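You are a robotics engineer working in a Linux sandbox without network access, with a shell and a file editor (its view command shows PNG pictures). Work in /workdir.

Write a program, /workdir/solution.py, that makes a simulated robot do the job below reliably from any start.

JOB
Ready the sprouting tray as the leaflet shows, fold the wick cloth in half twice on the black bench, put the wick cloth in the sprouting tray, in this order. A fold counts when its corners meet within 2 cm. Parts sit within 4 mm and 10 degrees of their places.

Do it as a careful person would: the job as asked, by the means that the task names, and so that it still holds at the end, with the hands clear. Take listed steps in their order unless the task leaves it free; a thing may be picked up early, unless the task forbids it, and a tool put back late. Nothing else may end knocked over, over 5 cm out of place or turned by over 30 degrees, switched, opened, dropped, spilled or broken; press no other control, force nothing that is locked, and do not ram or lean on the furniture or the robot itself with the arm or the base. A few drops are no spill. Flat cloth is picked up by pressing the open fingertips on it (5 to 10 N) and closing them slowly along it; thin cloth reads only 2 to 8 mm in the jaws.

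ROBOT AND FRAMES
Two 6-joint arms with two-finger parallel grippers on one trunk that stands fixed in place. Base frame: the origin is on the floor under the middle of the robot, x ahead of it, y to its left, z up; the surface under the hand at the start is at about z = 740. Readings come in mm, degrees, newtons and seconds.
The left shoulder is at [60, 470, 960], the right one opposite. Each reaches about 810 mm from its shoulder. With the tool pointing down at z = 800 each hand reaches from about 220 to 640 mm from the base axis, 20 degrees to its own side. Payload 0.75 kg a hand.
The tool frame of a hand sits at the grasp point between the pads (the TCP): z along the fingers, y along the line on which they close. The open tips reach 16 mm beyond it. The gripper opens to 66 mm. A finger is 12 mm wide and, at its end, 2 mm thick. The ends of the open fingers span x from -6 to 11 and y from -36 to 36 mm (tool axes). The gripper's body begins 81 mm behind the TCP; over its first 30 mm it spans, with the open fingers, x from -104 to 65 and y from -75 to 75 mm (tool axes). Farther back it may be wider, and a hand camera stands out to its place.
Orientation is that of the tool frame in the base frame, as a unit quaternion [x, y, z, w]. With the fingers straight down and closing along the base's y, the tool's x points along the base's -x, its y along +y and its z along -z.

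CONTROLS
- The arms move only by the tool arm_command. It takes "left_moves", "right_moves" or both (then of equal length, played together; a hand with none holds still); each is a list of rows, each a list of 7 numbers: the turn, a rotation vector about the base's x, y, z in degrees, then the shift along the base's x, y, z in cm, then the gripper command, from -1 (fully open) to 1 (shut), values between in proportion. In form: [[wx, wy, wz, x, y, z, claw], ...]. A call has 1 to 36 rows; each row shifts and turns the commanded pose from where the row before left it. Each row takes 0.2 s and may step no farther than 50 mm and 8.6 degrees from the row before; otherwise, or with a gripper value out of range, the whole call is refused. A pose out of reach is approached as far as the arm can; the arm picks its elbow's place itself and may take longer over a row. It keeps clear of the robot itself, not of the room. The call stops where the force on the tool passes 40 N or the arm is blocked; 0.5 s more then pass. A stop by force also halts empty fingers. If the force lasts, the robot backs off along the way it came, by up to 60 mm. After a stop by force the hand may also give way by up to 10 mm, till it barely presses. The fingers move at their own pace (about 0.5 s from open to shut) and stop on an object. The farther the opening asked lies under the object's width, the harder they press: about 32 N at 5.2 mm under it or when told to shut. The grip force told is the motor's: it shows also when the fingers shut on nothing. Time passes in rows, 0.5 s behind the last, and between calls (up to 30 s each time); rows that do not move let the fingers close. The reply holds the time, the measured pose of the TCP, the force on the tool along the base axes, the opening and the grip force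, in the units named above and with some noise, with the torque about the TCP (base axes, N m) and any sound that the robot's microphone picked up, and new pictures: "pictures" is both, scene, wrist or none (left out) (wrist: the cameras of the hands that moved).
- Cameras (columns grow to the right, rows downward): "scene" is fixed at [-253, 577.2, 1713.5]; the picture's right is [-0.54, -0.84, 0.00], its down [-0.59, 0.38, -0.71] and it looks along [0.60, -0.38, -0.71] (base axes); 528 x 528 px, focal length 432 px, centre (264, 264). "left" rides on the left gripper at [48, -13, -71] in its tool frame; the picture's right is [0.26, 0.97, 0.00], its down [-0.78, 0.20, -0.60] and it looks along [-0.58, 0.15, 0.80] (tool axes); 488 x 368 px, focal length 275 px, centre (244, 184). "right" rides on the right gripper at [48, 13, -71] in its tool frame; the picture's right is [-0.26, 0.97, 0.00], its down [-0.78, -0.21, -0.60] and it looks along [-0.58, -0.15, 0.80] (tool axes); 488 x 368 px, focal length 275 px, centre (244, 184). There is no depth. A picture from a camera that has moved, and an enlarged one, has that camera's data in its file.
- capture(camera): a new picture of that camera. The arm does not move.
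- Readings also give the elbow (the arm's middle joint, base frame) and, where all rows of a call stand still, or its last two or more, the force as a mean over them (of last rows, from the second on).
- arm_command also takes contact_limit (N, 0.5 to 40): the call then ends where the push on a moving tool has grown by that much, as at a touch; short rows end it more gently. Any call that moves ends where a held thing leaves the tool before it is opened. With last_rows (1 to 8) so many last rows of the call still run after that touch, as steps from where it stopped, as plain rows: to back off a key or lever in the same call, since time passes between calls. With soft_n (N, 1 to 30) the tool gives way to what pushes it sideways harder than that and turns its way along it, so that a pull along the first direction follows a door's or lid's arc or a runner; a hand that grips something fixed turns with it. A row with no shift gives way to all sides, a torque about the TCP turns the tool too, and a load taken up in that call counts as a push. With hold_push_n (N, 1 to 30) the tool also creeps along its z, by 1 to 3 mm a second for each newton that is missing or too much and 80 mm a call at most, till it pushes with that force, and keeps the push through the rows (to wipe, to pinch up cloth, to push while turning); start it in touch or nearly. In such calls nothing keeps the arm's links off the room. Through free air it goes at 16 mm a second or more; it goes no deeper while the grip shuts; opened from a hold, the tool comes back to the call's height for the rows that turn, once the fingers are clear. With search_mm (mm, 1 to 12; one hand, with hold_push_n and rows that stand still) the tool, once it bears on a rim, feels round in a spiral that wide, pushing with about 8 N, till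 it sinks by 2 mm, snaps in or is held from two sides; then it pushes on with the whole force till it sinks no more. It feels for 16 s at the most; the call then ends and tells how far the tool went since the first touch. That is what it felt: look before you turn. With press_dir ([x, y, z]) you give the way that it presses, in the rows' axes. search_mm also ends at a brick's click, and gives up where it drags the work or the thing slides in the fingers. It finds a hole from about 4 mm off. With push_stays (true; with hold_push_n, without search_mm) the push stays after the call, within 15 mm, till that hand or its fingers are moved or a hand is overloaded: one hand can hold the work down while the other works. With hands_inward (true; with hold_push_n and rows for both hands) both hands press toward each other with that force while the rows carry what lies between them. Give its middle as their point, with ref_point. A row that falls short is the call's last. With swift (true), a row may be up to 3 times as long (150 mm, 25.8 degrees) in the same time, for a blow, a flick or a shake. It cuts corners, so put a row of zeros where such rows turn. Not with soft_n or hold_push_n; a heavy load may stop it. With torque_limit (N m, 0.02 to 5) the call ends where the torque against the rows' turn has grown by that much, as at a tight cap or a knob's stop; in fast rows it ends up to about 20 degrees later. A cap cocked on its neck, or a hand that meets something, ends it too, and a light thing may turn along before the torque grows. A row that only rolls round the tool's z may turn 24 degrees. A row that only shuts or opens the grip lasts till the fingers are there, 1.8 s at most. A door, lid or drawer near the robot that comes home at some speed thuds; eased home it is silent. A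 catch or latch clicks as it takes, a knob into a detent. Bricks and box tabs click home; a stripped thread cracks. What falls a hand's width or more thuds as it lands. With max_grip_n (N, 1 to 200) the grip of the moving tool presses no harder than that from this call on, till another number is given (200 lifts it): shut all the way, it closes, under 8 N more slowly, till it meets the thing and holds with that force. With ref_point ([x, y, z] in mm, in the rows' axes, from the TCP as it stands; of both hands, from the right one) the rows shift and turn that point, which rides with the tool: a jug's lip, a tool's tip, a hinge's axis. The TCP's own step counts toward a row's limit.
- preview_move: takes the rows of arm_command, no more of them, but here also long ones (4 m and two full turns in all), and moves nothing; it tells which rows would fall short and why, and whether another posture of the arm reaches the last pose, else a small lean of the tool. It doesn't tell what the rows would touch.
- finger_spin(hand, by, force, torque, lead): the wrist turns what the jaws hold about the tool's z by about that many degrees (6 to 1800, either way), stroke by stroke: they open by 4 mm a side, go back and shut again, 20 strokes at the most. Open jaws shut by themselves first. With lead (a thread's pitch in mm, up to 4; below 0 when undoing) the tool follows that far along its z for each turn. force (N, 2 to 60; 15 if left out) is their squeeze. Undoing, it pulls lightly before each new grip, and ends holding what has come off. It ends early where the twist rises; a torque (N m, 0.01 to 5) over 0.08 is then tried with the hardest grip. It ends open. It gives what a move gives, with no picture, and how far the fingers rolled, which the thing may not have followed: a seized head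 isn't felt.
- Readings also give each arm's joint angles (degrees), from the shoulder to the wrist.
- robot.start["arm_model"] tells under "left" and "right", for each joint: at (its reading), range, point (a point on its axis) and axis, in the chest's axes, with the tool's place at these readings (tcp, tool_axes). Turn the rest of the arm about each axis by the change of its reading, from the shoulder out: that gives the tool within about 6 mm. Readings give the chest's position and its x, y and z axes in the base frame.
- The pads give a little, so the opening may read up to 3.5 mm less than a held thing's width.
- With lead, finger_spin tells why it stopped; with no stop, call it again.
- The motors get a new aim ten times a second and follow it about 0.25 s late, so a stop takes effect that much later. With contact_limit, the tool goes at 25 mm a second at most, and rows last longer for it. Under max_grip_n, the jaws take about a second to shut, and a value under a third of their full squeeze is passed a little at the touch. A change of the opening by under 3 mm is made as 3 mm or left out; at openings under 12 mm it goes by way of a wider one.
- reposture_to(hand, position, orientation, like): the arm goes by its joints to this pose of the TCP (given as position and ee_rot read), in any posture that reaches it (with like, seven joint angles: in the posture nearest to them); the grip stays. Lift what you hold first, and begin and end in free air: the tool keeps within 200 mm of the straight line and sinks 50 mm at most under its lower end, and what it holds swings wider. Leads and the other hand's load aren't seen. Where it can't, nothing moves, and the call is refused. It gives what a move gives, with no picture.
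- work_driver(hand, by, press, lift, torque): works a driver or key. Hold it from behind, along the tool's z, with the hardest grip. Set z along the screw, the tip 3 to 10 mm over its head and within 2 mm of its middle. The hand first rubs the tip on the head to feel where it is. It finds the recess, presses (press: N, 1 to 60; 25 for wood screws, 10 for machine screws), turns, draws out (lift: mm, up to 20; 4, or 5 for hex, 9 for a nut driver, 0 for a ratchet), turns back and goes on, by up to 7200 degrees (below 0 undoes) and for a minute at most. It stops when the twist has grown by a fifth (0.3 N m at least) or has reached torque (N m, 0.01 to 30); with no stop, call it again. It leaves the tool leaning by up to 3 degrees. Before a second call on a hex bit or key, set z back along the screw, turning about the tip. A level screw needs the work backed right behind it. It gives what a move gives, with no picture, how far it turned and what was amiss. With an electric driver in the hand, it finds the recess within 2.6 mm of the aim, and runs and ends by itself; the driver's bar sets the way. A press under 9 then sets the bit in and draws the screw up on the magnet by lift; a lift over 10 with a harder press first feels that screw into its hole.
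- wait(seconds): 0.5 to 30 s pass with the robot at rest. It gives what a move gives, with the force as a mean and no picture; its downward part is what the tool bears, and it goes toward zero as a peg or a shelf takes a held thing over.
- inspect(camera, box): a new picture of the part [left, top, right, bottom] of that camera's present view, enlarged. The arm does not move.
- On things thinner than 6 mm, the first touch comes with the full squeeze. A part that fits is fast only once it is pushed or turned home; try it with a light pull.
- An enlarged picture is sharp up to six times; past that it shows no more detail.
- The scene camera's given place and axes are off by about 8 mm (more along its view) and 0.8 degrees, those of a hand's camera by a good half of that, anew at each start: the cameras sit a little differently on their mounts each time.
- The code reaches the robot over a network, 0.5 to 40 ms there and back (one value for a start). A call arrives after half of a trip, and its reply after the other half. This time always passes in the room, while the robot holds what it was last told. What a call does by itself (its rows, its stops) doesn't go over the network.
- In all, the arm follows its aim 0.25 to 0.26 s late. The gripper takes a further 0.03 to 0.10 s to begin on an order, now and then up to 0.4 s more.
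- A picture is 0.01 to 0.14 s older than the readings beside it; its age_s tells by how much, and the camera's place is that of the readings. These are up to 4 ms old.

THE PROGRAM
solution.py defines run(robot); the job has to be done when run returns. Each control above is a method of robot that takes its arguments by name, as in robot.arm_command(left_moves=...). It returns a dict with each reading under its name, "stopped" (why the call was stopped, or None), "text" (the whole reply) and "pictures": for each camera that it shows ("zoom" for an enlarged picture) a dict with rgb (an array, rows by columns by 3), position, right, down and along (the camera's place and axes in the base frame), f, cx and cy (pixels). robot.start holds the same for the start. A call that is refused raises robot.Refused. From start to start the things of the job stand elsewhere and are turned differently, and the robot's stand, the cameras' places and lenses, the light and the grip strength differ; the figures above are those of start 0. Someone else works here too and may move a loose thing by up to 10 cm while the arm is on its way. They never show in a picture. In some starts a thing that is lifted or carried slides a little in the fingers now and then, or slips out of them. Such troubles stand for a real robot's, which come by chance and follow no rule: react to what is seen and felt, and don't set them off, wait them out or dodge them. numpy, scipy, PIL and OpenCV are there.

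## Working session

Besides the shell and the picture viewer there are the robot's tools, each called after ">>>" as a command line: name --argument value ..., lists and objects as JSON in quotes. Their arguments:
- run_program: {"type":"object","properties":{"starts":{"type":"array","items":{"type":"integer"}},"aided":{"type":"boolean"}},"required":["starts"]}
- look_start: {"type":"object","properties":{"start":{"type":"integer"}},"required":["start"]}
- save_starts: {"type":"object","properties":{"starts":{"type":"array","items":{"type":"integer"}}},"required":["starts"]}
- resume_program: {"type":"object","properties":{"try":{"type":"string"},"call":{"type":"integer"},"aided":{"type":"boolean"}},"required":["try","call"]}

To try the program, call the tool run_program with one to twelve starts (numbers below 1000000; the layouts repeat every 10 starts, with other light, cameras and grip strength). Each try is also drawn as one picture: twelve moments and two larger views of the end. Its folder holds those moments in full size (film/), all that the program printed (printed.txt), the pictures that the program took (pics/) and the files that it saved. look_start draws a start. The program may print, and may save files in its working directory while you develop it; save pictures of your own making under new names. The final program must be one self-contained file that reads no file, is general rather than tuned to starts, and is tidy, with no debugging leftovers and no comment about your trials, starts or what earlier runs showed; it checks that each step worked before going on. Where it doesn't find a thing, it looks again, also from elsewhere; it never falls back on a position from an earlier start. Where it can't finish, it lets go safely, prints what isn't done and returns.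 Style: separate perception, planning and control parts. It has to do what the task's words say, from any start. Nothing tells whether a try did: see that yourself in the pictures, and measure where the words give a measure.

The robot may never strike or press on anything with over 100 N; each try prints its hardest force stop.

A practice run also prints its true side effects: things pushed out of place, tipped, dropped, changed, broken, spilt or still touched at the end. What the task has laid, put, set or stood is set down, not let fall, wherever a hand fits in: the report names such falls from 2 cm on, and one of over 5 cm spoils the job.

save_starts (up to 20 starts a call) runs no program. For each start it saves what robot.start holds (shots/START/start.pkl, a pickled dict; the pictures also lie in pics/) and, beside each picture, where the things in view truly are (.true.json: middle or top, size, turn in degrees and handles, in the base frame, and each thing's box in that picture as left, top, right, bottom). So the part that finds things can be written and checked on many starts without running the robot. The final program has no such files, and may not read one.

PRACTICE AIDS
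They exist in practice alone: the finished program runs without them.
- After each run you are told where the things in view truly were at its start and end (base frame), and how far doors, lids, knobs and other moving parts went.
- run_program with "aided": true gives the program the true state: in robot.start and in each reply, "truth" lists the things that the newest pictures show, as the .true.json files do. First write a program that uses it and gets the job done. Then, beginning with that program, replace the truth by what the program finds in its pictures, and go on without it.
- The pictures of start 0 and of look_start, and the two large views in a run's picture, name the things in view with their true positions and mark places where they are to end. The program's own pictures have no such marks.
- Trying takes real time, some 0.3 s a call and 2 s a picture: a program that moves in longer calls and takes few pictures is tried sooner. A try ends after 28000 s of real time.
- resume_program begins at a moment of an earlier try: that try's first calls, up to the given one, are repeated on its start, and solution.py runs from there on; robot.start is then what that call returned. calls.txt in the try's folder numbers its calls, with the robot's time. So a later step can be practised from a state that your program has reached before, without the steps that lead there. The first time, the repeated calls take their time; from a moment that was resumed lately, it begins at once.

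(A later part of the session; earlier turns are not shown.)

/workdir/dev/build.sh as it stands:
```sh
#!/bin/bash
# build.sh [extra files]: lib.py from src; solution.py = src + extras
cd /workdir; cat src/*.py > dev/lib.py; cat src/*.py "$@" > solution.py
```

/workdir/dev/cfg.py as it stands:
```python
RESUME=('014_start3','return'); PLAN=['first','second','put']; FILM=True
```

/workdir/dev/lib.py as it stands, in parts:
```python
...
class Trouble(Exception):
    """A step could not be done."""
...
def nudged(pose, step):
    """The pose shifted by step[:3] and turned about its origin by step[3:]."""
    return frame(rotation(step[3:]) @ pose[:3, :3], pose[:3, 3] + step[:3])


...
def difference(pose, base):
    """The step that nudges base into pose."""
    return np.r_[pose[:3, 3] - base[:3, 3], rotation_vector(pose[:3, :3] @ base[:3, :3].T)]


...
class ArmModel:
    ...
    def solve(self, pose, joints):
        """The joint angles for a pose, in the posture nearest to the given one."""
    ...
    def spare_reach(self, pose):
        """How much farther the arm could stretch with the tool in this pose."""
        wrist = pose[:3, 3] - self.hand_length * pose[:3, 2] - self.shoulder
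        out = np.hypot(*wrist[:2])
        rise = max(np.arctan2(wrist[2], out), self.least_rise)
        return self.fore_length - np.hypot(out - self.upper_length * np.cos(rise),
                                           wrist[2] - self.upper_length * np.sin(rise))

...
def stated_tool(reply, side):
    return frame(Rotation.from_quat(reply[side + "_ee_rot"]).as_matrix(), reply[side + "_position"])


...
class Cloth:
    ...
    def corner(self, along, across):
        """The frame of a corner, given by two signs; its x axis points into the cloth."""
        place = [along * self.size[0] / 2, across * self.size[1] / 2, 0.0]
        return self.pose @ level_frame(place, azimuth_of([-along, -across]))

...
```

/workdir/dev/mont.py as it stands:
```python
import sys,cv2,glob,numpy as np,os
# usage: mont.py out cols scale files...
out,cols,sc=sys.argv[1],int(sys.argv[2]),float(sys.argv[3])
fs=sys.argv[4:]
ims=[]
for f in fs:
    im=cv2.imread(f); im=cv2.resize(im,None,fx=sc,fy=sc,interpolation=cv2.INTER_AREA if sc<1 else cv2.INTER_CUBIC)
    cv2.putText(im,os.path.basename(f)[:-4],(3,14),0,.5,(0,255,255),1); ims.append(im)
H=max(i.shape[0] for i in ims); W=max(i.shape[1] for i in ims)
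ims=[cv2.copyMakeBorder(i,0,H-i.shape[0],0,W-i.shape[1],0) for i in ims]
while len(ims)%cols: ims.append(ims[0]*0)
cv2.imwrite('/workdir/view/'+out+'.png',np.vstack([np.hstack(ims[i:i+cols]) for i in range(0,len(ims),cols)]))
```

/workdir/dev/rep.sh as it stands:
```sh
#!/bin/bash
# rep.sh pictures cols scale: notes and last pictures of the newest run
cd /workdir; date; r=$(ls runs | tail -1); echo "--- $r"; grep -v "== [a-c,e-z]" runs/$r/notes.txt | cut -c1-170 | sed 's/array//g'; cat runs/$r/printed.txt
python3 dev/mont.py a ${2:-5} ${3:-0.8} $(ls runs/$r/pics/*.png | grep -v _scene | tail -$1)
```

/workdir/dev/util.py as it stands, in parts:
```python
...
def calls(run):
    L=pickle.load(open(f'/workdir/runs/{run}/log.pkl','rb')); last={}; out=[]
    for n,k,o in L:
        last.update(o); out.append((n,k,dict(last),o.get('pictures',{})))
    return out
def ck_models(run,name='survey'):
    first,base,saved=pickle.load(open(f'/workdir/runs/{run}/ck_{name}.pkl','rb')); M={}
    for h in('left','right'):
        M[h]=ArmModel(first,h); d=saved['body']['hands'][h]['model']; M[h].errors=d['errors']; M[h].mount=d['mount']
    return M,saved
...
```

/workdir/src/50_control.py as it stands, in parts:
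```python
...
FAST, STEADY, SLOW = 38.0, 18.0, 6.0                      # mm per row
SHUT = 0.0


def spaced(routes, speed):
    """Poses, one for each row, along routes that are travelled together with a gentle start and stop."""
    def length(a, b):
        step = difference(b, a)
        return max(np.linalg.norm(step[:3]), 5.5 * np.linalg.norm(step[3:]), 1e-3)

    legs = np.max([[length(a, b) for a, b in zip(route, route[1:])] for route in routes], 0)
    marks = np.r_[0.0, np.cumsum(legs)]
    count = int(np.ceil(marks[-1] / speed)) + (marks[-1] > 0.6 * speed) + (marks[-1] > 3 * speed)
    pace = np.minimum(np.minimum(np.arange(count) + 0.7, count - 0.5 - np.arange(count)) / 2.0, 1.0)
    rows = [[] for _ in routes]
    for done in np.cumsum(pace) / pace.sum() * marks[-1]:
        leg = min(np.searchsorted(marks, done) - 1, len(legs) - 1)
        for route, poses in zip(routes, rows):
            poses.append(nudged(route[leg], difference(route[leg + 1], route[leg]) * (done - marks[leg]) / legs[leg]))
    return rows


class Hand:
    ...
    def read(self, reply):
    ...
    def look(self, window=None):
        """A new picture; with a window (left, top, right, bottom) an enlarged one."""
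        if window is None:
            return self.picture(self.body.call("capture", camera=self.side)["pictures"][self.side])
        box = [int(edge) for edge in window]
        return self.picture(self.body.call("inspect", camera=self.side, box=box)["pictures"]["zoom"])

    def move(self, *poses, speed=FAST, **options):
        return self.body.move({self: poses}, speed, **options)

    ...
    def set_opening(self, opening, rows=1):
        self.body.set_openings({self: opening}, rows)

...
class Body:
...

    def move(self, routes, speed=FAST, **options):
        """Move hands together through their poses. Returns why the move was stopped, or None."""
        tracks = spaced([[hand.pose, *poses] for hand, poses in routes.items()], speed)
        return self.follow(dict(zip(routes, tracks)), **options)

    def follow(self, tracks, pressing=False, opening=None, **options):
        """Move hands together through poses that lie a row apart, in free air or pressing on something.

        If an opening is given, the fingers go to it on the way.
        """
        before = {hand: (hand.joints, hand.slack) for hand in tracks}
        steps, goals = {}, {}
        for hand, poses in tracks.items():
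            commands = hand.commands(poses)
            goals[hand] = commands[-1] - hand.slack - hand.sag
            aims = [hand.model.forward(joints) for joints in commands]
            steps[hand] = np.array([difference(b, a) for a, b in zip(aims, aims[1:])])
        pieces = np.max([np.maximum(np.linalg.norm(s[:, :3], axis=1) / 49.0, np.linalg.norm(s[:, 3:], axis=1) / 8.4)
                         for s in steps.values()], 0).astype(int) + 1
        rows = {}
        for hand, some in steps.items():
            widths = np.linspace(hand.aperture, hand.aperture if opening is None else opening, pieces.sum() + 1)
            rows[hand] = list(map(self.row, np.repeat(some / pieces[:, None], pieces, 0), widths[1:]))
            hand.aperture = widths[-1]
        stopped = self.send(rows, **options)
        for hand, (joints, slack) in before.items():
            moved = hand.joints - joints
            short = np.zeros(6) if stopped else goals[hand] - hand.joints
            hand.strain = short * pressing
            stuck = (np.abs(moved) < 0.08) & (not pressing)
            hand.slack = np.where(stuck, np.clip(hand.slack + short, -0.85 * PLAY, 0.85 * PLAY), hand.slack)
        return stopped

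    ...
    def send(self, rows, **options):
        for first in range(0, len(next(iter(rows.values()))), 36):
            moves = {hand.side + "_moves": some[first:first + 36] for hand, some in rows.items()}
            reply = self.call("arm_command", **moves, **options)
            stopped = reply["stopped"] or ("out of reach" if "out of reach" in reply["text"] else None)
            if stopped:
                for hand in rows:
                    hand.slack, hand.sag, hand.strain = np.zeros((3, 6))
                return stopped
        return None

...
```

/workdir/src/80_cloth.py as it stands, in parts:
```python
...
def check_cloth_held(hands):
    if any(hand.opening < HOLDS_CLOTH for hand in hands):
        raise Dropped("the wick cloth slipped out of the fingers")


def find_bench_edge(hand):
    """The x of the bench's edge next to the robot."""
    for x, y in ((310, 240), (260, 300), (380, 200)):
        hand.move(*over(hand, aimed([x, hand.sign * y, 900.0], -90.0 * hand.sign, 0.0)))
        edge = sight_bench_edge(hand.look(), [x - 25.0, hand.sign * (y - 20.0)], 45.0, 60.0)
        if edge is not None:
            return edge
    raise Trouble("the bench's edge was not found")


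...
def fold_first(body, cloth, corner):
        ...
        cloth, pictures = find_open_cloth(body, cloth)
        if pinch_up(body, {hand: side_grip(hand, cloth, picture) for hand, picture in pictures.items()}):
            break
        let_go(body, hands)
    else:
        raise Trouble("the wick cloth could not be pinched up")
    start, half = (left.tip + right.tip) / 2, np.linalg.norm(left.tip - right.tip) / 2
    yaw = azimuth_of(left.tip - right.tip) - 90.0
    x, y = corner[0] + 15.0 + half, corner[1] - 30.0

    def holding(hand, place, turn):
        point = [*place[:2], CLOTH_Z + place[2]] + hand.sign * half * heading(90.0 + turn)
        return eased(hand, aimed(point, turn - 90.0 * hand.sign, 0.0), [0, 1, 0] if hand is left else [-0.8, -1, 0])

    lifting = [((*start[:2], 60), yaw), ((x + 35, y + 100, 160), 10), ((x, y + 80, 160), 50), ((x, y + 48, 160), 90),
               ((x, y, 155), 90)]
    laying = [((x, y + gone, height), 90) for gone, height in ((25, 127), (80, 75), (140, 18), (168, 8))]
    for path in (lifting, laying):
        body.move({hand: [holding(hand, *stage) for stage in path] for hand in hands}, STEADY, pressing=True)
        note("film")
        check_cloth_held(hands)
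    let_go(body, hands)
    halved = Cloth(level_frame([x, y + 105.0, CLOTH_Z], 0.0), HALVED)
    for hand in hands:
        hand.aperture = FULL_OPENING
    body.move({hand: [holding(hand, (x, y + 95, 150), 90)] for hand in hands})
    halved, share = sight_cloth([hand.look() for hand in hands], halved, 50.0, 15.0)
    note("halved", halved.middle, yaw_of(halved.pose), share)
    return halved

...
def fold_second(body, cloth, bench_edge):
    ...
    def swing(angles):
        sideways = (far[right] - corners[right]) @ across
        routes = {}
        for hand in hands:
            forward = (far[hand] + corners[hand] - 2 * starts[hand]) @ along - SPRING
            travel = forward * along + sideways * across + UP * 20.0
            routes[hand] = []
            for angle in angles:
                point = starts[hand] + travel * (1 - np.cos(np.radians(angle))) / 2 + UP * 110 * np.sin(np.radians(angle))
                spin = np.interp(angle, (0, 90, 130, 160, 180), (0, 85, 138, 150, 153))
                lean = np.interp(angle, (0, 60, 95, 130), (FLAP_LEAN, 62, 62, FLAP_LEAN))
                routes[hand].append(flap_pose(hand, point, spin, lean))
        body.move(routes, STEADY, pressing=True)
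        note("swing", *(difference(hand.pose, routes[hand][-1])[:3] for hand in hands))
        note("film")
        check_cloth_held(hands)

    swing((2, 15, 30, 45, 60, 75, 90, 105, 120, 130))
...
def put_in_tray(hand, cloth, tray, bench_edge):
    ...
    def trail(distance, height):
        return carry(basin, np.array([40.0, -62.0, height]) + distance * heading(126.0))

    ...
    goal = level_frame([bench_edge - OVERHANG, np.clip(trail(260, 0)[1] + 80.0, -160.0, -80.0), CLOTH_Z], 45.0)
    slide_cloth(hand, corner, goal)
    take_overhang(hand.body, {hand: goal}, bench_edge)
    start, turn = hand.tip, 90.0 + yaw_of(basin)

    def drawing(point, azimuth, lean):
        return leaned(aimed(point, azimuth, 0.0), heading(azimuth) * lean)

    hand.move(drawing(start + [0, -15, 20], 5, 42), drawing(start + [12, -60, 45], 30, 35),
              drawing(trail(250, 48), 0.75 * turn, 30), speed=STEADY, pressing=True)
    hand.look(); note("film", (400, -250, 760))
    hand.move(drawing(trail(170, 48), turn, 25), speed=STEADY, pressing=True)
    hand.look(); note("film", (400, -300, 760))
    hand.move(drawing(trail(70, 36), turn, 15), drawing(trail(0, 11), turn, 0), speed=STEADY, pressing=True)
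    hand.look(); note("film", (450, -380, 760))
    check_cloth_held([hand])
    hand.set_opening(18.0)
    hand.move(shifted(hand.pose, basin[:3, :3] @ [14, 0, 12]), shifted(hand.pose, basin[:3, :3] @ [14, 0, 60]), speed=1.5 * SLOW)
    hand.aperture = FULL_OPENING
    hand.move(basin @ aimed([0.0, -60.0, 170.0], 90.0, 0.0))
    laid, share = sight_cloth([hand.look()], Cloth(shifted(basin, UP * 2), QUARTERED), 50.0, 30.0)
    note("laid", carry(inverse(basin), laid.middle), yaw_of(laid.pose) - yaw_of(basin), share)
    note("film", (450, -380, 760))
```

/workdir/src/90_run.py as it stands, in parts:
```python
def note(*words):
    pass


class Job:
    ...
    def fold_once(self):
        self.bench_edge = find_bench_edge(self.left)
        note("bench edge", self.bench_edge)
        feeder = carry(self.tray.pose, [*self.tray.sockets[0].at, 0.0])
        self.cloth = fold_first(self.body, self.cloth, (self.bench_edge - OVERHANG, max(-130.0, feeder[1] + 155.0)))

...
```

```bash
cd /workdir/dev; cat > m8.py <<'EOF'
from util import *
run=sys.argv[1]; base=int(sys.argv[2])
C=calls(run); M,_=ck_models('014_start3','return')
for h in('left','right'):
    m=M[h]; cmd=None
    for i,(n,k,o,p) in enumerate(C):
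        if n!='arm_command' or h+'_moves' not in k: continue
        T=stated_tool(o,h)
        if cmd is None: cmd=T
        else:
            for r in k[h+'_moves']: cmd=nudged(cmd,np.r_[np.array(r[3:6])*10,r[:3]])
        q=np.array(o[h+'_joint angles'])[m.JOINTS]
        print(h,i+base,difference(cmd,T).round(1),(m.solve(cmd,q)-m.solve(T,q)).round(1),round(m.spare_reach(T)),round(m.spare_reach(cmd)),o[h+'_ft_force'])
EOF
python3 m8.py 058_start3 169
```

```text
left 170 [0. 0. 0. 0. 0. 0.] [0. 0. 0. 0. 0. 0.] 225 225 [1.4, -0.7, 3.2]
left 172 [ 3.5  1.2  9.1 -0.5 -0.7  0.4] [-0.3 -0.4 -1.1 -0.   0.5  0.1] 30 29 [-11.0, 8.0, -2.3]
left 175 [ 2.8 -2.5  5.8 -0.4 -0.7  0.8] [ 0.1 -0.2 -0.7 -0.2  0.1  0.9] 36 35 [-4.4, 4.4, 2.2]
left 176 [ 6.3 -1.   8.9 -0.7 -0.7  1.1] [-0.4 -0.3 -1.1  0.   0.5  0.7] 31 30 [-9.0, 7.4, 3.8]
left 177 [ 5.3 -0.1  9.7 -0.4 -0.4  0.5] [-0.4 -0.4 -1.2  0.   1.   0.2] 31 30 [1.5, -2.1, 2.4]
left 178 [ 5.   0.8  9.8 -0.2 -0.5  0.9] [-0.3 -0.5 -0.9 -0.2  1.   0.6] 30 30 [-0.4, -1.9, 1.2]
left 179 [ 2.2 -3.9 10.2 -0.6 -1.1  0.2] [ 0.2 -1.  -0.  -0.3 -0.2  0.6] 27 28 [-5.5, 5.3, 3.6]
left 180 [-3.5  2.  -3.7  0.7  0.7  0.4] [ 0.1  0.2  0.3 -0.1  0.5  0.6] 27 27 [4.6, -4.4, 11.1]
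left 181 [-2.4  2.2 -3.7  0.7  0.5  0.4] [ 0.1  0.3  0.1 -0.2  0.4  0.6] 28 27 [-2.9, 3.1, 10.9]
left 182 [-1.6 -2.3 12.2 -1.7 -0.   0.9] [ 0.1 -2.   1.8  0.4 -1.5  1. ] 5 6 [-3.8, 14.1, -1.9]
left 183 [-3.8 -2.6 13.  -2.3  0.2  0.1] [ 0.1 -4.   5.9  1.  -4.  -0.2] 2 5 [-3.9, 12.0, -0.5]
left 185 [   1.1  159.6 -124.8   21.4   -0.     0.8] [ -3.4 -20.   61.1  -7.6 -21.2  -2.5] 0 92 [-2.4, 8.5, 1.2]
left 187 [   1.1  158.6 -117.6   20.8   -0.4    0.8] [ -3.4 -20.2  60.3  -7.8 -20.8  -2.4] 1 92 [2.0, -7.8, -2.6]
left 188 [   5.2  163.1 -110.4   20.6   -0.4    1.2] [ -4.2 -18.7  53.1  -7.8 -15.3  -2.8] 9 117 [6.3, -17.0, 1.7]
left 189 [   7.2  164.5 -130.8   22.3   -0.3    0.4] [ -4.3  -8.5  45.8  -9.6 -16.8   0.1] 16 108 [-1.9, 2.6, 1.4]
left 193 [   8.3  164.  -133.1   22.6    0.2    0.7] [-11.7  10.7  11.9  -4.8  -9.7 -12.5] 205 155 [0.5, -0.6, 3.3]
left 198 [   7.   156.8 -129.3   21.6    1.     1.2] [-10.2  13.    9.9  15.   -3.3 -28.2] 181 108 [-1.7, 3.9, 5.6]
left 199 [   6.1  156.7 -130.5   21.8    1.3    1.4] [ -8.9  11.2  11.1  13.6  -4.3 -25. ] 162 105 [-2.6, 6.2, 3.6]
left 202 [   6.2  157.2 -129.5   21.7    1.2    1.7] [ -8.8  11.   11.4  14.6  -4.4 -25.7] 161 105 [-2.4, 4.9, 3.9]
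right 172 [0. 0. 0. 0. 0. 0.] [0. 0. 0. 0. 0. 0.] 83 83 [-9.0, -4.5, -1.1]
right 175 [ 1.   1.2 -1.6 -0.1 -0.1 -0.2] [ 0.1  0.4 -0.5 -0.2  0.   0.4] 96 95 [-4.6, -4.4, 2.0]
right 176 [ 0.7  1.1 -1.8 -0.1  0.1 -0.2] [ 0.1  0.5 -0.6 -0.   0.3  0.2] 92 89 [-5.7, -3.3, 2.7]
right 179 [ 1.2 -1.1 -2.9 -0.2  0.3 -0.4] [-0.2  0.6 -0.5  0.   0.3  0.2] 89 86 [-3.6, -2.0, 1.7]
right 180 [ -4.2  -4.1 -12.   -0.7   1.4  -0.4] [-0.2  1.3  0.1  0.2  0.1  0.1] 88 85 [-4.5, -3.6, 7.1]
right 181 [ -4.5  -4.2 -11.9  -0.8   1.4  -0.5] [-0.2  1.3  0.   0.2  0.3  0.3] 88 85 [-1.1, -0.2, 9.2]
right 182 [-0.9  0.3  2.8 -0.1 -2.1 -0. ] [ 0.5 -2.8  4.9 -1.4 -3.8  0.4] 11 17 [-13.4, -8.9, -1.0]
right 183 [ 1.9 -6.   1.1 -0.9 -2.1 -0.6] [ 0.  -2.9  5.3 -1.9 -3.7  0.6] 10 15 [-12.0, -6.5, -1.4]
right 185 [  -9.7  157.4 -157.1   20.2  -19.4   -0.2] [ 11.5   7.1  20.    2.6 -55.3   9.2] 5 14 [-12.3, -7.5, -1.9]
right 187 [  -9.6  156.3 -157.5   19.9  -19.4   -0.2] [ 11.5   7.   20.3   2.4 -55.3   9.1] 4 14 [-12.4, -8.0, -1.2]
right 188 [ -10.5  152.7 -141.4   20.7  -20.5   -0.7] [ 11.9   0.2  30.8   2.  -60.4  10. ] 8 53 [2.4, 0.4, -4.2]
right 189 [ -10.9  156.7 -155.3   20.   -19.     0.5] [ 11.5  22.2  -5.1  -7.4 -44.6  15.1] 21 -6 [3.2, 2.7, 1.7]
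right 193 [ -13.   155.4 -165.8  -18.6   12.8   12.6] [ 18.6  44.4 -52.  -37.4   9.4  49.6] 251 64 [0.9, -0.1, 3.3]
right 198 [  -6.4  156.8 -162.7  -18.4   12.2   11.6] [ 14.8  38.  -58.2 -71.2  -5.5  83.1] 184 18 [-2.3, -1.4, 4.3]
right 199 [  -2.2  157.9 -161.8  -18.3   12.4   11.1] [ 12.1  39.7 -62.5 -79.5  -0.6  89.9] 188 1 [-7.7, -4.6, 5.1]
right 202 [  -6.   155.8 -162.5  -18.6   12.8   11.5] [ 12.2  39.6 -62.  -79.9  -0.5  90.1] 189 1 [-0.3, -1.7, 2.3]
```

```bash
cd /workdir; python3 - <<'EOF'
p='src/50_control.py'; s=open(p).read()
old=s[s.index("    def move(self, routes, speed=FAST"):s.index("    def follow(self, tracks")]
new='''    def move(self, routes, speed=FAST, **options):
        """Move hands together through their poses, passing over rows that lie just out of reach.

        Returns why the move was stopped, or None.
        """
        tracks = dict(zip(routes, spaced([[hand.pose, *poses] for hand, poses in routes.items()], speed)))
        for _ in range(4):
            stopped = self.follow(tracks, **options)
            if stopped != OUT_OF_REACH:
                break
            gaps = sum(np.array([span(hand.pose, pose) for pose in poses]) for hand, poses in tracks.items())
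            if gaps[-1] < 25.0:
                return None
            tracks = {hand: poses[min(gaps.argmin() + 2, len(poses) - 1):] for hand, poses in tracks.items()}
        return stopped

'''
s=s.replace(old,new)
s=s.replace('''("out of reach" if "out of reach" in reply["text"] else None)''','''(OUT_OF_REACH if OUT_OF_REACH in reply["text"] else None)''')
s=s.replace('''SHUT = 0.0

''','''SHUT = 0.0
OUT_OF_REACH = "out of reach"


def span(a, b):
    """How far apart two poses are, with a degree counting as 5.5 mm."""
    step = difference(b, a)
    return max(np.linalg.norm(step[:3]), 5.5 * np.linalg.norm(step[3:]), 1e-3)

''')
s=s.replace('''    def length(a, b):
        step = difference(b, a)
        return max(np.linalg.norm(step[:3]), 5.5 * np.linalg.norm(step[3:]), 1e-3)

''','').replace("[[length(a, b) for a, b","[[span(a, b) for a, b")
open(p,'w').write(s)
p='src/80_cloth.py'; s=open(p).read()
s=s.replace('''def find_bench_edge(''','''def move_cloth(body, routes):
    """Move the hands that hold the cloth, and make sure that they got there with it."""
    stopped = body.move(routes, STEADY, pressing=True)
    note("moved", *(difference(hand.pose, poses[-1]) for hand, poses in routes.items()))
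    check_cloth_held(routes)
    if stopped:
        raise Trouble(f"a hand with the wick cloth was stopped ({stopped})")


def find_bench_edge(''')
s=s.replace('''[0, 1, 0] if hand is left else [-0.8, -1, 0])''','''[0, 1, 0] if hand is left else [-1, -1, 0], 28.0)''')
s=s.replace('''        body.move({hand: [holding(hand, *stage) for stage in path] for hand in hands}, STEADY, pressing=True)
        note("film")
        check_cloth_held(hands)
''','''        move_cloth(body, {hand: [holding(hand, *stage) for stage in path] for hand in hands})
        note("film")
''')
s=s.replace('''        body.move(routes, STEADY, pressing=True)
        note("swing", *(difference(hand.pose, routes[hand][-1])[:3] for hand in hands))
        note("film")
        check_cloth_held(hands)
''','''        move_cloth(body, routes)
        note("film")
''')
old=s[s.index("    hand.move(drawing(start + [0, -15, 20]"):s.index("    hand.set_opening(18.0)")]
new='''    move_cloth(hand.body, {hand: [drawing(start + [0, -15, 20], 5, 42), drawing(start + [12, -60, 45], 30, 35),
                                  drawing(trail(250, 48), 0.75 * turn, 30)]})
    hand.look(); note("film", (400, -250, 760))
    move_cloth(hand.body, {hand: [drawing(trail(170, 48), turn, 25)]})
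    hand.look(); note("film", (400, -300, 760))
    move_cloth(hand.body, {hand: [drawing(trail(70, 36), turn, 15), drawing(trail(0, 11), turn, 0)]})
    hand.look(); note("film", (450, -380, 760))
'''
s=s.replace(old,new)
s=s.replace("x, y = corner[0] + 15.0 + half, corner[1] - 30.0","x, y = corner[0] + 15.0 + half, corner[1] - 28.0")
open(p,'w').write(s)
p='src/90_run.py'; s=open(p).read()
s=s.replace("max(-130.0, feeder[1] + 155.0)","max(-125.0, feeder[1] + 155.0)")
open(p,'w').write(s)
EOF
dev/build.sh dev/debug.py dev/cfg.py
```

```text
(no output)
```

>>> resume_program --try "014_start3" --call 169 --aided true

```text
start 3: the program ran to its end; ended at 293 s after 34 calls; force stops 0; side effects: wick cloth is still touched; picture: runs/059_start3/film.png
truly, at the start (base frame, mm): sprouting tray middle [488.0, -394.0, 753.0], turned -87.0 degrees; drip feeder middle [664.0, 218.0, 789.0], turned -105.0 degrees; dial thermometer middle [479.0, 269.0, 769.0], turned -105.0 degrees; name stake middle [571.0, 244.0, 774.0], turned -105.0 degrees; moisture meter middle [525.0, 256.0, 769.0], turned -105.0 degrees; drip feeder middle [618.0, 231.0, 789.0], turned -105.0 degrees; wick cloth middle [486.0, -56.0, 740.0], its own corners [[325.0, 97.0, 741.0], [333.0, -206.0, 741.0], [637.0, -203.0, 741.0], [629.0, 99.0, 741.0]], 100% lying open; black bench top [615.0, -95.0, 740.0], turned -90.0 degrees; sprouting tray top [466.0, -395.0, 744.0], turned -87.0 degrees
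truly, at the end (base frame, mm): sprouting tray middle [486.0, -394.0, 753.0], turned -87.0 degrees; drip feeder middle [591.0, -296.0, 789.0], turned -86.0 degrees; dial thermometer middle [593.0, -342.0, 769.0], turned -86.0 degrees; name stake middle [596.0, -388.0, 774.0], turned -87.0 degrees; moisture meter middle [598.0, -434.0, 769.0], turned -88.0 degrees; drip feeder middle [601.0, -479.0, 789.0], turned -87.0 degrees; wick cloth middle [402.0, -39.0, 742.0], its own corners [[246.0, -100.0, 760.0], [546.0, -118.0, 741.0], [553.0, -101.0, 741.0], [254.0, -94.0, 752.0]], 50% lying open; black bench top [615.0, -95.0, 740.0], turned -90.0 degrees; sprouting tray top [465.0, -395.0, 744.0], turned -87.0 degrees; socket block middle [570.0, 246.0, 753.0], turned -105.0 degrees
Traceback (most recent call last):
  File "solution.py", line 1819, in run
    steps[name]() if name in steps else globals()[name](job)
    ~~~~~~~~~~~^^
  File "solution.py", line 1735, in fold_again
    self.cloth = fold_second(self.body, self.cloth, self.bench_edge)
                 ~~~~~~~~~~~^^^^^^^^^^^^^^^^^^^^^^^^^^^^^^^^^^^^^^^^
  File "solution.py", line 1603, in fold_second
    corners = take_overhang(body, {hand: cloth.corner(-1, hand.sign) for hand in hands}, bench_edge)
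  File "solution.py", line 1596, in take_overhang
    check_cloth_held(corners)
    ~~~~~~~~~~~~~~~~^^^^^^^^^
  File "solution.py", line 1438, in check_cloth_held
    raise Dropped("the wick cloth slipped out of the fingers")
<run_path>.Dropped: the wick cloth slipped out of the fingers
```

```bash
cd /workdir; dev/rep.sh 35 7 0.6
```

```text
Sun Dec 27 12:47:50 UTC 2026
--- 059_start3
[171 238s]    TRUE [[322,93,741],[333,-206,741],[637,-202,741],[626,100,741]] top 743 open 1.00 spread 432
[171 238s] bench edge 270.00
[174 242s] cloth [482.8 -55.6 741.5] 2.21 1.00
[174 242s]   corner [325.   90.4 741.5] [323.4  96.6 741.5]
[174 242s]   corner [628.8 102.2 741.5] [630.  105.4 741.5]
[174 242s]   hem [476.9  95.4 741.5]
[174 242s]   corner [ 336.8 -213.4  741.5] [ 333.4 -204.   741.5]
[174 242s]   corner [ 640.6 -201.6  741.5] [ 638.2 -197.9  741.5]
[174 242s]   hem [ 485.9 -206.9  741.5]
[179 257s] pinched left [ 1.5 -0.7 -1.5 -0.2 -0.3 -0. ] 4.40 [ 4.7 -4.  12.5]
[179 257s] pinched right [-0.1  0.8 -1.4  0.1 -0.1  0.1] 2.00 [-0.3 -0.4 11.8]
[181 267s] moved [ 4.6 -1.8 -5.   3.  -0.3  0.7] [ 2.6  3.7 -4.5  0.2  2.7  0.3]
[182 267s]    TRUE [[239,-161,758],[542,-150,755],[550,-144,759],[248,-153,757]] top 906 open 0.10 spread 311
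[183 271s] moved [ 5.3  1.   1.9  2.6 -0.7  0.3] [ 2.9 -0.2 -1.   0.   1.7  1. ]
[184 271s]    TRUE [[244,-113,739],[547,-114,741],[554,-98,741],[251,-103,739]] top 765 open 0.46 spread 310
[188 277s]    TRUE [[245,-113,740],[547,-117,741],[554,-101,741],[252,-102,740]] top 770 open 0.51 spread 309
[189 277s] halved [399.4 -33.6 741.5] -1.00 0.94
[190 277s] == done first 
[192 285s]   corner [248.7  42.  741.5] [265.5  33.4 741.5]
[192 285s]   edge 268.50 [286.5  36.2 741.5]
[193 285s]   lean 42.00 3.00
[194 285s]   corner [ 246.2 -103.9  741.5] [ 245.2 -112.6  741.5]
[194 285s]   edge 266.50 [ 284.5 -107.4  741.5]
[195 285s]    text: right hand would fall short: row 1 (row 1: the arm would meet the robot's body; short by 10.0 mm and 1.0 degrees; no clear posture reaches the last po
[196 285s]   lean 42.00 0.00
[198 290s] at [ 1.4  0.9 -0.2  0.3 -0.5 -0.2] [-2.4  5.7  3.6]
[199 290s] at [-3.8 -2.7 -2.6 -0.6 -0.   0.1] [-4.5 -7.   5.5]
[201 293s] closed 0.00
[202 293s]    TRUE [[246,-100,760],[546,-118,741],[553,-101,741],[254,-94,752]] top 771 open 0.50 spread 307
[202 293s] closed 0.40
Traceback (most recent call last):
  File "solution.py", line 1819, in run
    steps[name]() if name in steps else globals()[name](job)
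    ~~~~~~~~~~~^^
  File "solution.py", line 1735, in fold_again
    self.cloth = fold_second(self.body, self.cloth, self.bench_edge)
                 ~~~~~~~~~~~^^^^^^^^^^^^^^^^^^^^^^^^^^^^^^^^^^^^^^^^
  File "solution.py", line 1603, in fold_second
    corners = take_overhang(body, {hand: cloth.corner(-1, hand.sign) for hand in hands}, bench_edge)
  File "solution.py", line 1596, in take_overhang
    check_cloth_held(corners)
    ~~~~~~~~~~~~~~~~^^^^^^^^^
  File "solution.py", line 1438, in check_cloth_held
    raise Dropped("the wick cloth slipped out of the fingers")
<run_path>.Dropped: the wick cloth slipped out of the fingers
```

View /workdir/view/a.png

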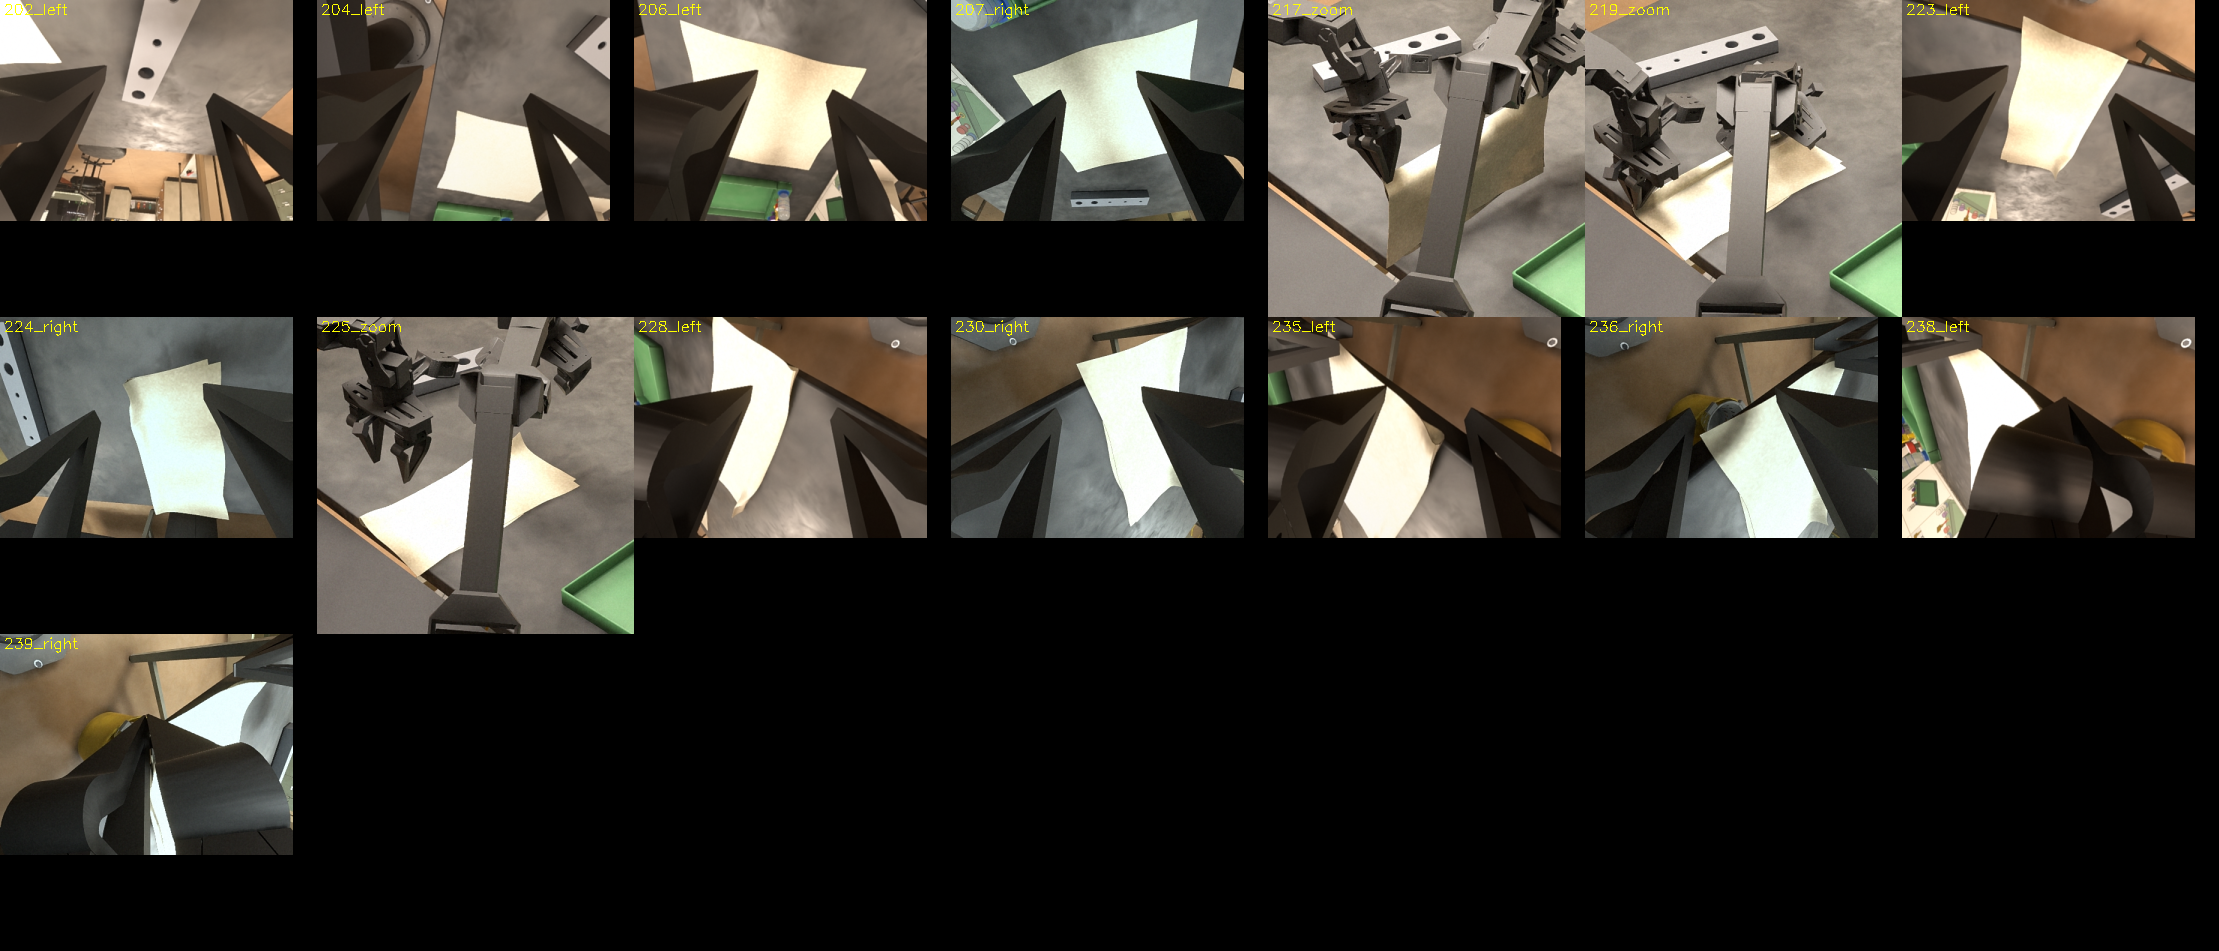

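```bash
cd /workdir; ls dev; for r in $(ls runs | sed -n 15,54p); do echo "## $r: $(grep -h '== [a-z0-9_]*$' runs/$r/notes.txt 2>/dev/null | awk '{print $4}' | tr '\n' ' ')"; grep -h TRUE runs/$r/notes.txt 2>/dev/null | tail -1 | cut -c1-140; done
```

```text
a1.py
a10.py
a11.py
a2.py
a3.py
a4.py
a5.py
a6.py
a7.py
a8.py
a9.py
base.py
build.sh
c1.py
c2.py
c3.py
c4.py
c5.py
c6.py
c7.py
cam.py
cfg.py
cmd.py
cmd2.py
debug.py
dims.py
dims2.py
dims3.py
dims4.py
e1.py
e2.py
e3.py
e4.py
e5.py
e6.py
exp.py
fit.py
kin.py
last.sh
lib.py
m1.py
m2.py
m3.py
m4.py
m5.py
m6.py
m7.py
m8.py
mont.py
old_80_cloth_v1.py
pm.sh
rep.sh
t.py
t1.py
t2.py
util.py
x1.py
## 013_start3: survey fetch feeder1 feeder2 
## 014_start3: feeder2 red purple stake return 
## 015_start3: fold1 
## 016_start3: pinches 
## 017_start3: fold1 fold2 
## 018_start3: fold1 
## 019_start3: fold1 
## 020_start3: fold1 
## 021_start3: fold1 fold2 
## 022_start3: two 
## 023_start3: one 
## 024_start3: ends 
## 025_start3: f2 
## 026_start3: ends2 
## 027_start3: ends3 
## 028_start3: ends3 
## 029_start3: ends3 
## 030_start3: ends3 
## 031_start3: ends3 
## 032_start3: ends3 
## 033_start3: ends3 
## 034_start3: fold1 peek 
## 035_start3: fold2 
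## 036_start3: fold2 
## 037_start3: f2 
## 038_start3: f2 
## 039_start3: scoop 
## 040_start3: scoop 
## 041_start3: f2 
## 042_start3: f2 
## 043_start3: f2 
## 044_start3: f2 
## 045_start3: f2 
## 046_start3: f2 
## 047_start3: probe 
## 048_start3: fold1x 
## 049_start3: fold2x 
## 050_start3: first second 
[213 318s]    TRUE [[425,-93,752],[516,13,741],[520,15,742],[535,-13,748]] top 777 open 0.27 spread 144
## 051_start3: first second 
[189 278s]    TRUE [[238,15,735],[540,7,741],[547,7,741],[246,18,738]] top 755 open 0.52 spread 309
## 052_start3: probe 
```

```bash
cd /workdir; cat dev/c1.py | head -120; for r in 015 017 018 019 020 021 034 048; do echo "## $r"; grep -h -i "corner\|cloth" runs/${r}_start3/notes.txt | tail -4 | cut -c1-200; done; for r in 050 051 053; do echo "## $r"; grep -h "TRUE\|pinched\|closed\|  corner" runs/${r}_start3/notes.txt | cut -c1-150; done
```

```text
def corner_edges(pose):
    along=np.arange(4,44,2.0)[:,None]
    a,b=pose[:3,:3]@heading(45),pose[:3,:3]@heading(-45)
    return np.vstack([pose[:3,3]+along*a,pose[:3,3]+along*b]),np.vstack([np.tile(-a,(len(along),1)),np.tile(b,(len(along),1))])
def sight_corner(picture,pose,span=30):
    light=cv2.GaussianBlur(colour_features(picture.rgb)[...,2],(0,0),1.0)
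    shifts=grid(span*heading(0),span*heading(90),1.5); best=None
    for yaw in np.arange(-12,12.1,4):
        p=pose@level_frame([0,0,0],yaw); P,D=corner_edges(p); N=np.cross(UP,D)
        i,o=picture.project(P+2.5*N+shifts[:,None]),picture.project(P-2.5*N+shifts[:,None])
        s=(np.clip(picture.lookup(light,i)-picture.lookup(light,o),-.2,.25)*picture.shows(i)*picture.shows(o)).sum(1)
        if best is None or s.max()>best[0]: best=(s.max(),shifted(p,shifts[s.argmax()]))
    def edges_at(p):
        P,D=corner_edges(p); px,n=image_normals(picture,P,D); sign=np.sign(((picture.project(P+np.cross(UP,D))-px)*n).sum(1))
        k=picture.shows(px); return P[k],D[k],(sign[:,None]*UP)[k]
    sc=picture.scale_at(pose[:3,3])
    return fit_pose(picture,edges_at,best[1],[5,5,.01,.01,.01,6],np.maximum(2,np.array([4,3,2])*sc))
def cl():
    t=truth('wick cloth'); return np.array(t['own_corners'])
def zoom(job,X=(450,-60,760),r=250):
    p=Picture(job.body.robot.start['pictures']['scene']); c=p.project(np.array(X,float)); h=r*p.scale_at(np.array(X,float))
    job.body.call('inspect',camera='scene',box=[int(c[0]-h),int(c[1]-h),int(c[0]+h),int(c[1]+h)])
    t=truth('wick cloth'); note('   cloth',cl().astype(int).tolist(),t['top_z'],t['lies_open'],*[(h.tip.round(),h.opening) for h in (job.left,job.right)])
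def corner_at(hand,c,yaw,span=30):
    s=sight_corner(hand.look(),level_frame([c[0],c[1],742],yaw),span); note('corner',hand.side,s.pose[:3,3],yaw_of(s.pose),s.matched,s.share); return s.pose[:3,3]

## 015
[197 261s] corner right [ 363.  -205.3  742. ] 54.67 26 1.00
[199 264s]    cloth [[282, 84, 741], [365, -208, 741], [567, -64, 741], [338, 67, 745]] 769.00 0.60 [('left', array([335.,  58., 756.]), 1.6), ('right', array([ 344., -169.,  755.]), 0.0)]
[203 266s]    cloth [[282, 84, 741], [365, -208, 741], [567, -64, 741], [334, 75, 746]] 768.00 0.60 [('left', array([335.,  58., 755.]), 28.4), ('right', array([ 344., -167.,  755.]), 28.0)]
[208 271s]    cloth [[282, 84, 741], [365, -208, 741], [567, -64, 741], [333, 75, 747]] 768.00 0.60 [('left', array([388., 396., 987.]), 28.4), ('right', array([ 387., -396.,  983.]), 28.0)]
## 017
[216 289s]    cloth [[413, -9, 744], [346, -196, 741], [344, -171, 753], [372, -58, 877]] 899.00 0.24 [('left', array([390., 396., 990.]), 51.6), ('right', array([392., -67., 881.]), 2.0)]
[219 291s]    cloth [[413, -30, 741], [346, -196, 741], [341, -168, 758], [375, -132, 811]] 833.00 0.22 [('left', array([390., 396., 990.]), 51.6), ('right', array([ 397., -139.,  815.]), 2.0)]
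[222 294s]    cloth [[403, -49, 759], [346, -197, 741], [343, -176, 752], [377, -171, 771]] 789.00 0.22 [('left', array([390., 396., 990.]), 51.6), ('right', array([ 400., -176.,  770.]), 2.0)]
[230 304s]    cloth [[402, -47, 745], [346, -197, 741], [342, -175, 753], [351, -173, 768]] 788.00 0.22 [('left', array([390., 396., 990.]), 51.6), ('right', array([ 389., -400.,  985.]), 60.0)]
## 018
[217 278s] corner right [ 304.1 -234.9  742. ] 33.00 0 0.00
[219 285s]    cloth [[326, 104, 741], [348, -199, 741], [310, -203, 761], [305, 36, 761]] 787.00 0.49 (array([299.,  32., 773.]), 2.0) (array([ 311., -207.,  765.]), 1.6)
[223 287s]    cloth [[310, 87, 741], [353, -208, 741], [316, -232, 755], [336, -24, 746]] 762.00 0.54 (array([314.,  64., 755.]), 20.0) (array([ 315., -237.,  752.]), 20.0)
[230 294s]    cloth [[310, 87, 741], [354, -208, 741], [307, -242, 769], [336, -23, 746]] 770.00 0.56 (array([385., 546., 986.]), 20.0) (array([ 388., -547.,  979.]), 20.0)
## 019
[194 259s] corner right [ 495.7 -205.4  742. ] 134.71 40 1.00
[196 264s]    cloth [[462, 92, 742], [465, -201, 743], [496, -208, 741], [492, 94, 741]] 763.00 0.46 (array([473.,  88., 752.]), 1.6) (array([ 476., -191.,  752.]), 2.0)
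[200 265s]    cloth [[458, 86, 747], [461, -205, 745], [497, -211, 741], [493, 92, 741]] 762.00 0.48 (array([472.,  87., 751.]), 24.0) (array([ 479., -197.,  751.]), 23.6)
[207 272s]    cloth [[467, 87, 749], [475, -204, 746], [513, -208, 741], [491, 92, 741]] 758.00 0.47 (array([389., 546., 998.]), 24.0) (array([ 390., -545.,  996.]), 23.6)
## 020
[172 238s] corner [626.6 105.9 742. ] 32
[173 238s] corner [ 335.2 -203.   742. ] 32
[173 238s] corner [ 637.8 -198.4  742. ] 40
[182 249s]    cloth [[342, 97, 741], [349, -206, 741], [648, -194, 741], [608, 106, 741]] 756.00 0.97 (array([477.,  78., 742.]), 1.6) (array([ 487., -189.,  741.]), 0.0)
## 021
[220 296s]    cloth [[270, 53, 741], [365, -46, 741], [445, -6, 767], [393, 34, 751]] 904.00 0.19 (array([301.,   8., 896.]), 1.6) (array([413.,  11., 885.]), 9.2)
[224 298s]    cloth [[248, -32, 633], [364, -45, 741], [449, -29, 741], [407, 11, 741]] 838.00 0.24 (array([299., -85., 815.]), 1.6) (array([405., -87., 819.]), 9.2)
[228 301s]    cloth [[267, -52, 623], [359, -81, 741], [441, -66, 741], [397, -38, 741]] 779.00 0.29 (array([ 299., -167.,  750.]), 1.6) (array([ 407., -171.,  759.]), 9.2)
[236 309s]    cloth [[274, -58, 620], [359, -80, 741], [442, -64, 741], [398, -32, 741]] 768.00 0.30 (array([328., 544., 999.]), 21.6) (array([ 329., -544.,  989.]), 22.0)
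## 034
[187 260s]    cloth [[299, 104, 741], [288, -197, 742], [292, -201, 741], [307, 100, 741]] 826.00 0.28 (array([363.,  88., 815.]), 1.6) (array([ 363., -195.,  814.]), 2.4)
[189 262s]    cloth [[310, 101, 741], [310, -202, 742], [312, -205, 741], [317, 97, 741]] 761.00 0.50 (array([446.,  87., 748.]), 1.6) (array([ 445., -196.,  749.]), 2.4)
[195 270s]    cloth [[310, 100, 741], [310, -203, 742], [312, -206, 741], [316, 96, 741]] 752.00 0.53 (array([330., 548., 997.]), 17.6) (array([ 328., -546.,  992.]), 18.4)
[200 279s]    cloth [[310, 100, 741], [310, -203, 742], [312, -206, 741], [316, 96, 741]] 752.00 0.53 (array([326., 544., 991.]), 66.0) (array([ 328., -550.,  981.]), 18.4)
## 048
[170 0s]    cloth [[322, 93, 741], [333, -206, 741], [637, -202, 741], [626, 100, 741]] 743.00 1.00 (array([537., 255., 865.]), 65.6) (array([ 387., -398.,  999.]), 38.8)
[182 259s]    cloth [[252, 52, 762], [555, 42, 754], [561, 56, 764], [259, 61, 768]] 911.00 0.09 (array([274.,  47., 900.]), 1.6) (array([554.,  51., 890.]), 1.6)
[184 263s]    cloth [[248, 11, 739], [551, 4, 741], [556, 4, 742], [254, 15, 740]] 765.00 0.51 (array([ 265., -116.,  744.]), 1.6) (array([ 544., -123.,  752.]), 1.6)
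[191 275s]    cloth [[251, 15, 740], [552, 3, 741], [557, 3, 742], [256, 19, 741]] 755.00 0.52 (array([300., 296., 905.]), 21.6) (array([ 299., -299.,  905.]), 21.6)
## 050
[171 238s]    TRUE [[322,93,741],[333,-206,741],[637,-202,741],[626,100,741]] top 743 open 1.00 spread 432
[174 242s]   corner -1 1.00 [325.   90.4 741.5] [328.4  96.  741.5]
[174 242s]   corner 1 1.00 [628.8 102.2 741.5] [628.5 105.1 741.5]
[174 242s]   corner -1 -1.00 [ 336.8 -213.4  741.5] [ 333.6 -201.3  741.5]
[174 242s]   corner 1 -1.00 [ 640.6 -201.6  741.5] [ 637.4 -198.1  741.5]
[180 258s] pinched left [-1.8 -1.9 -1.6  0.1 -0.3 -0.5] 4.80 [-2.3  3.  11.4]
[180 258s] pinched right [ 0.9  0.9 -1.2  0.2  0.2 -0.6] 2.00 [-1.9 -2.  11. ]
[183 268s]    TRUE [[224,39,760],[527,41,751],[534,51,759],[232,41,762]] top 909 open 0.12 spread 310
[185 272s]    TRUE [[231,7,714],[524,7,741],[531,8,742],[235,15,722]] top 764 open 0.51 spread 300
[189 277s]    TRUE [[239,8,708],[525,7,741],[531,8,742],[237,15,721]] top 755 open 0.52 spread 294
[193 285s]   corner -1 1.00 [229.   21.4 741.5] [239.3  25.2 741.5]
[194 285s]   corner -1 -1.00 [ 226.4 -124.5  741.5] [ 231.3 -122.5  741.5]
[199 291s] closed 1.60
[200 291s]    TRUE [[243,4,695],[511,1,741],[515,2,742],[244,-3,733]] top 761 open 0.48 spread 272
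[200 291s] closed 2.00
[201 291s]    TRUE [[241,4,695],[511,1,741],[515,2,742],[244,-3,733]] top 761 open 0.48 spread 274
[203 298s]    TRUE [[286,-93,778],[509,2,741],[512,3,742],[384,-10,851]] top 877 open 0.32 spread 246
[205 304s]    TRUE [[409,-110,767],[509,2,741],[513,3,742],[502,-12,807]] top 827 open 0.24 spread 154
[209 306s]    TRUE [[404,-94,752],[509,2,741],[513,3,741],[502,-24,747]] top 778 open 0.24 spread 146
[213 318s]    TRUE [[425,-93,752],[516,13,741],[520,15,742],[535,-13,748]] top 777 open 0.27 spread 144
## 051
[171 238s]    TRUE [[322,93,741],[333,-206,741],[637,-202,741],[626,100,741]] top 743 open 1.00 spread 432
[174 242s]   corner -1 1.00 [325.   90.4 741.5] [324.6  89.9 741.5]
[174 242s]   corner 1 1.00 [628.8 102.2 741.5] [628.7 105.1 741.5]
[174 242s]   corner -1 -1.00 [ 336.8 -213.4  741.5] [ 334.1 -201.8  741.5]
[174 242s]   corner 1 -1.00 [ 640.6 -201.6  741.5] [ 637.8 -198.   741.5]
[180 259s] pinched left [-1.4 -1.9 -1.7  0.1 -0.2 -0.2] 5.60 [-4.2  3.9 10.4]
[180 259s] pinched right [-0.5 -0.5 -1.4 -0.3 -0.   0.2] 2.00 [ 2.7  0.5 12.7]
[183 269s]    TRUE [[238,47,760],[541,44,751],[549,46,759],[248,52,766]] top 910 open 0.12 spread 311
[185 273s]    TRUE [[237,11,734],[540,8,741],[546,7,742],[245,14,736]] top 764 open 0.51 spread 309
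[189 278s]    TRUE [[238,15,735],[540,7,741],[547,7,741],[246,18,738]] top 755 open 0.52 spread 309
[193 286s]   corner -1 1.00 [245.7  28.3 741.5] [240.5  20.  741.5]
[194 286s]   corner -1 -1.00 [ 238.1 -117.5  741.5] [ 241.  -119.7  741.5]
[199 292s] closed 0.00
[200 292s] closed 0.00
## 053
[193 285s]    TRUE [[238,15,735],[540,7,741],[547,7,741],[246,18,738]] top 755 open 0.52 spread 309
[193 285s]   corner -1 1.00 [245.7  28.3 741.5] [241.1  19.8 741.5]
[195 285s]   corner -1 -1.00 [ 238.1 -117.5  741.5] [ 242.4 -119.6  741.5]
[202 293s] closed 1.60
[203 293s]    TRUE [[237,3,749],[531,9,741],[539,9,741],[245,8,758]] top 759 open 0.51 spread 302
[203 293s] closed 1.60
[206 300s]    TRUE [[385,-11,873],[527,11,741],[533,11,742],[388,5,863]] top 873 open 0.32 spread 150
[208 306s]    TRUE [[507,-21,829],[524,12,741],[531,13,742],[493,-6,829]] top 834 open 0.26 spread 42
[210 306s]    TRUE [[507,-21,829],[524,12,741],[531,13,742],[493,-6,828]] top 834 open 0.26 spread 42
[212 308s]    TRUE [[524,-10,770],[524,12,741],[531,13,741],[508,4,770]] top 770 open 0.26 spread 25
[216 316s]    TRUE [[542,14,746],[531,20,741],[537,21,742],[525,16,750]] top 771 open 0.26 spread 17
```

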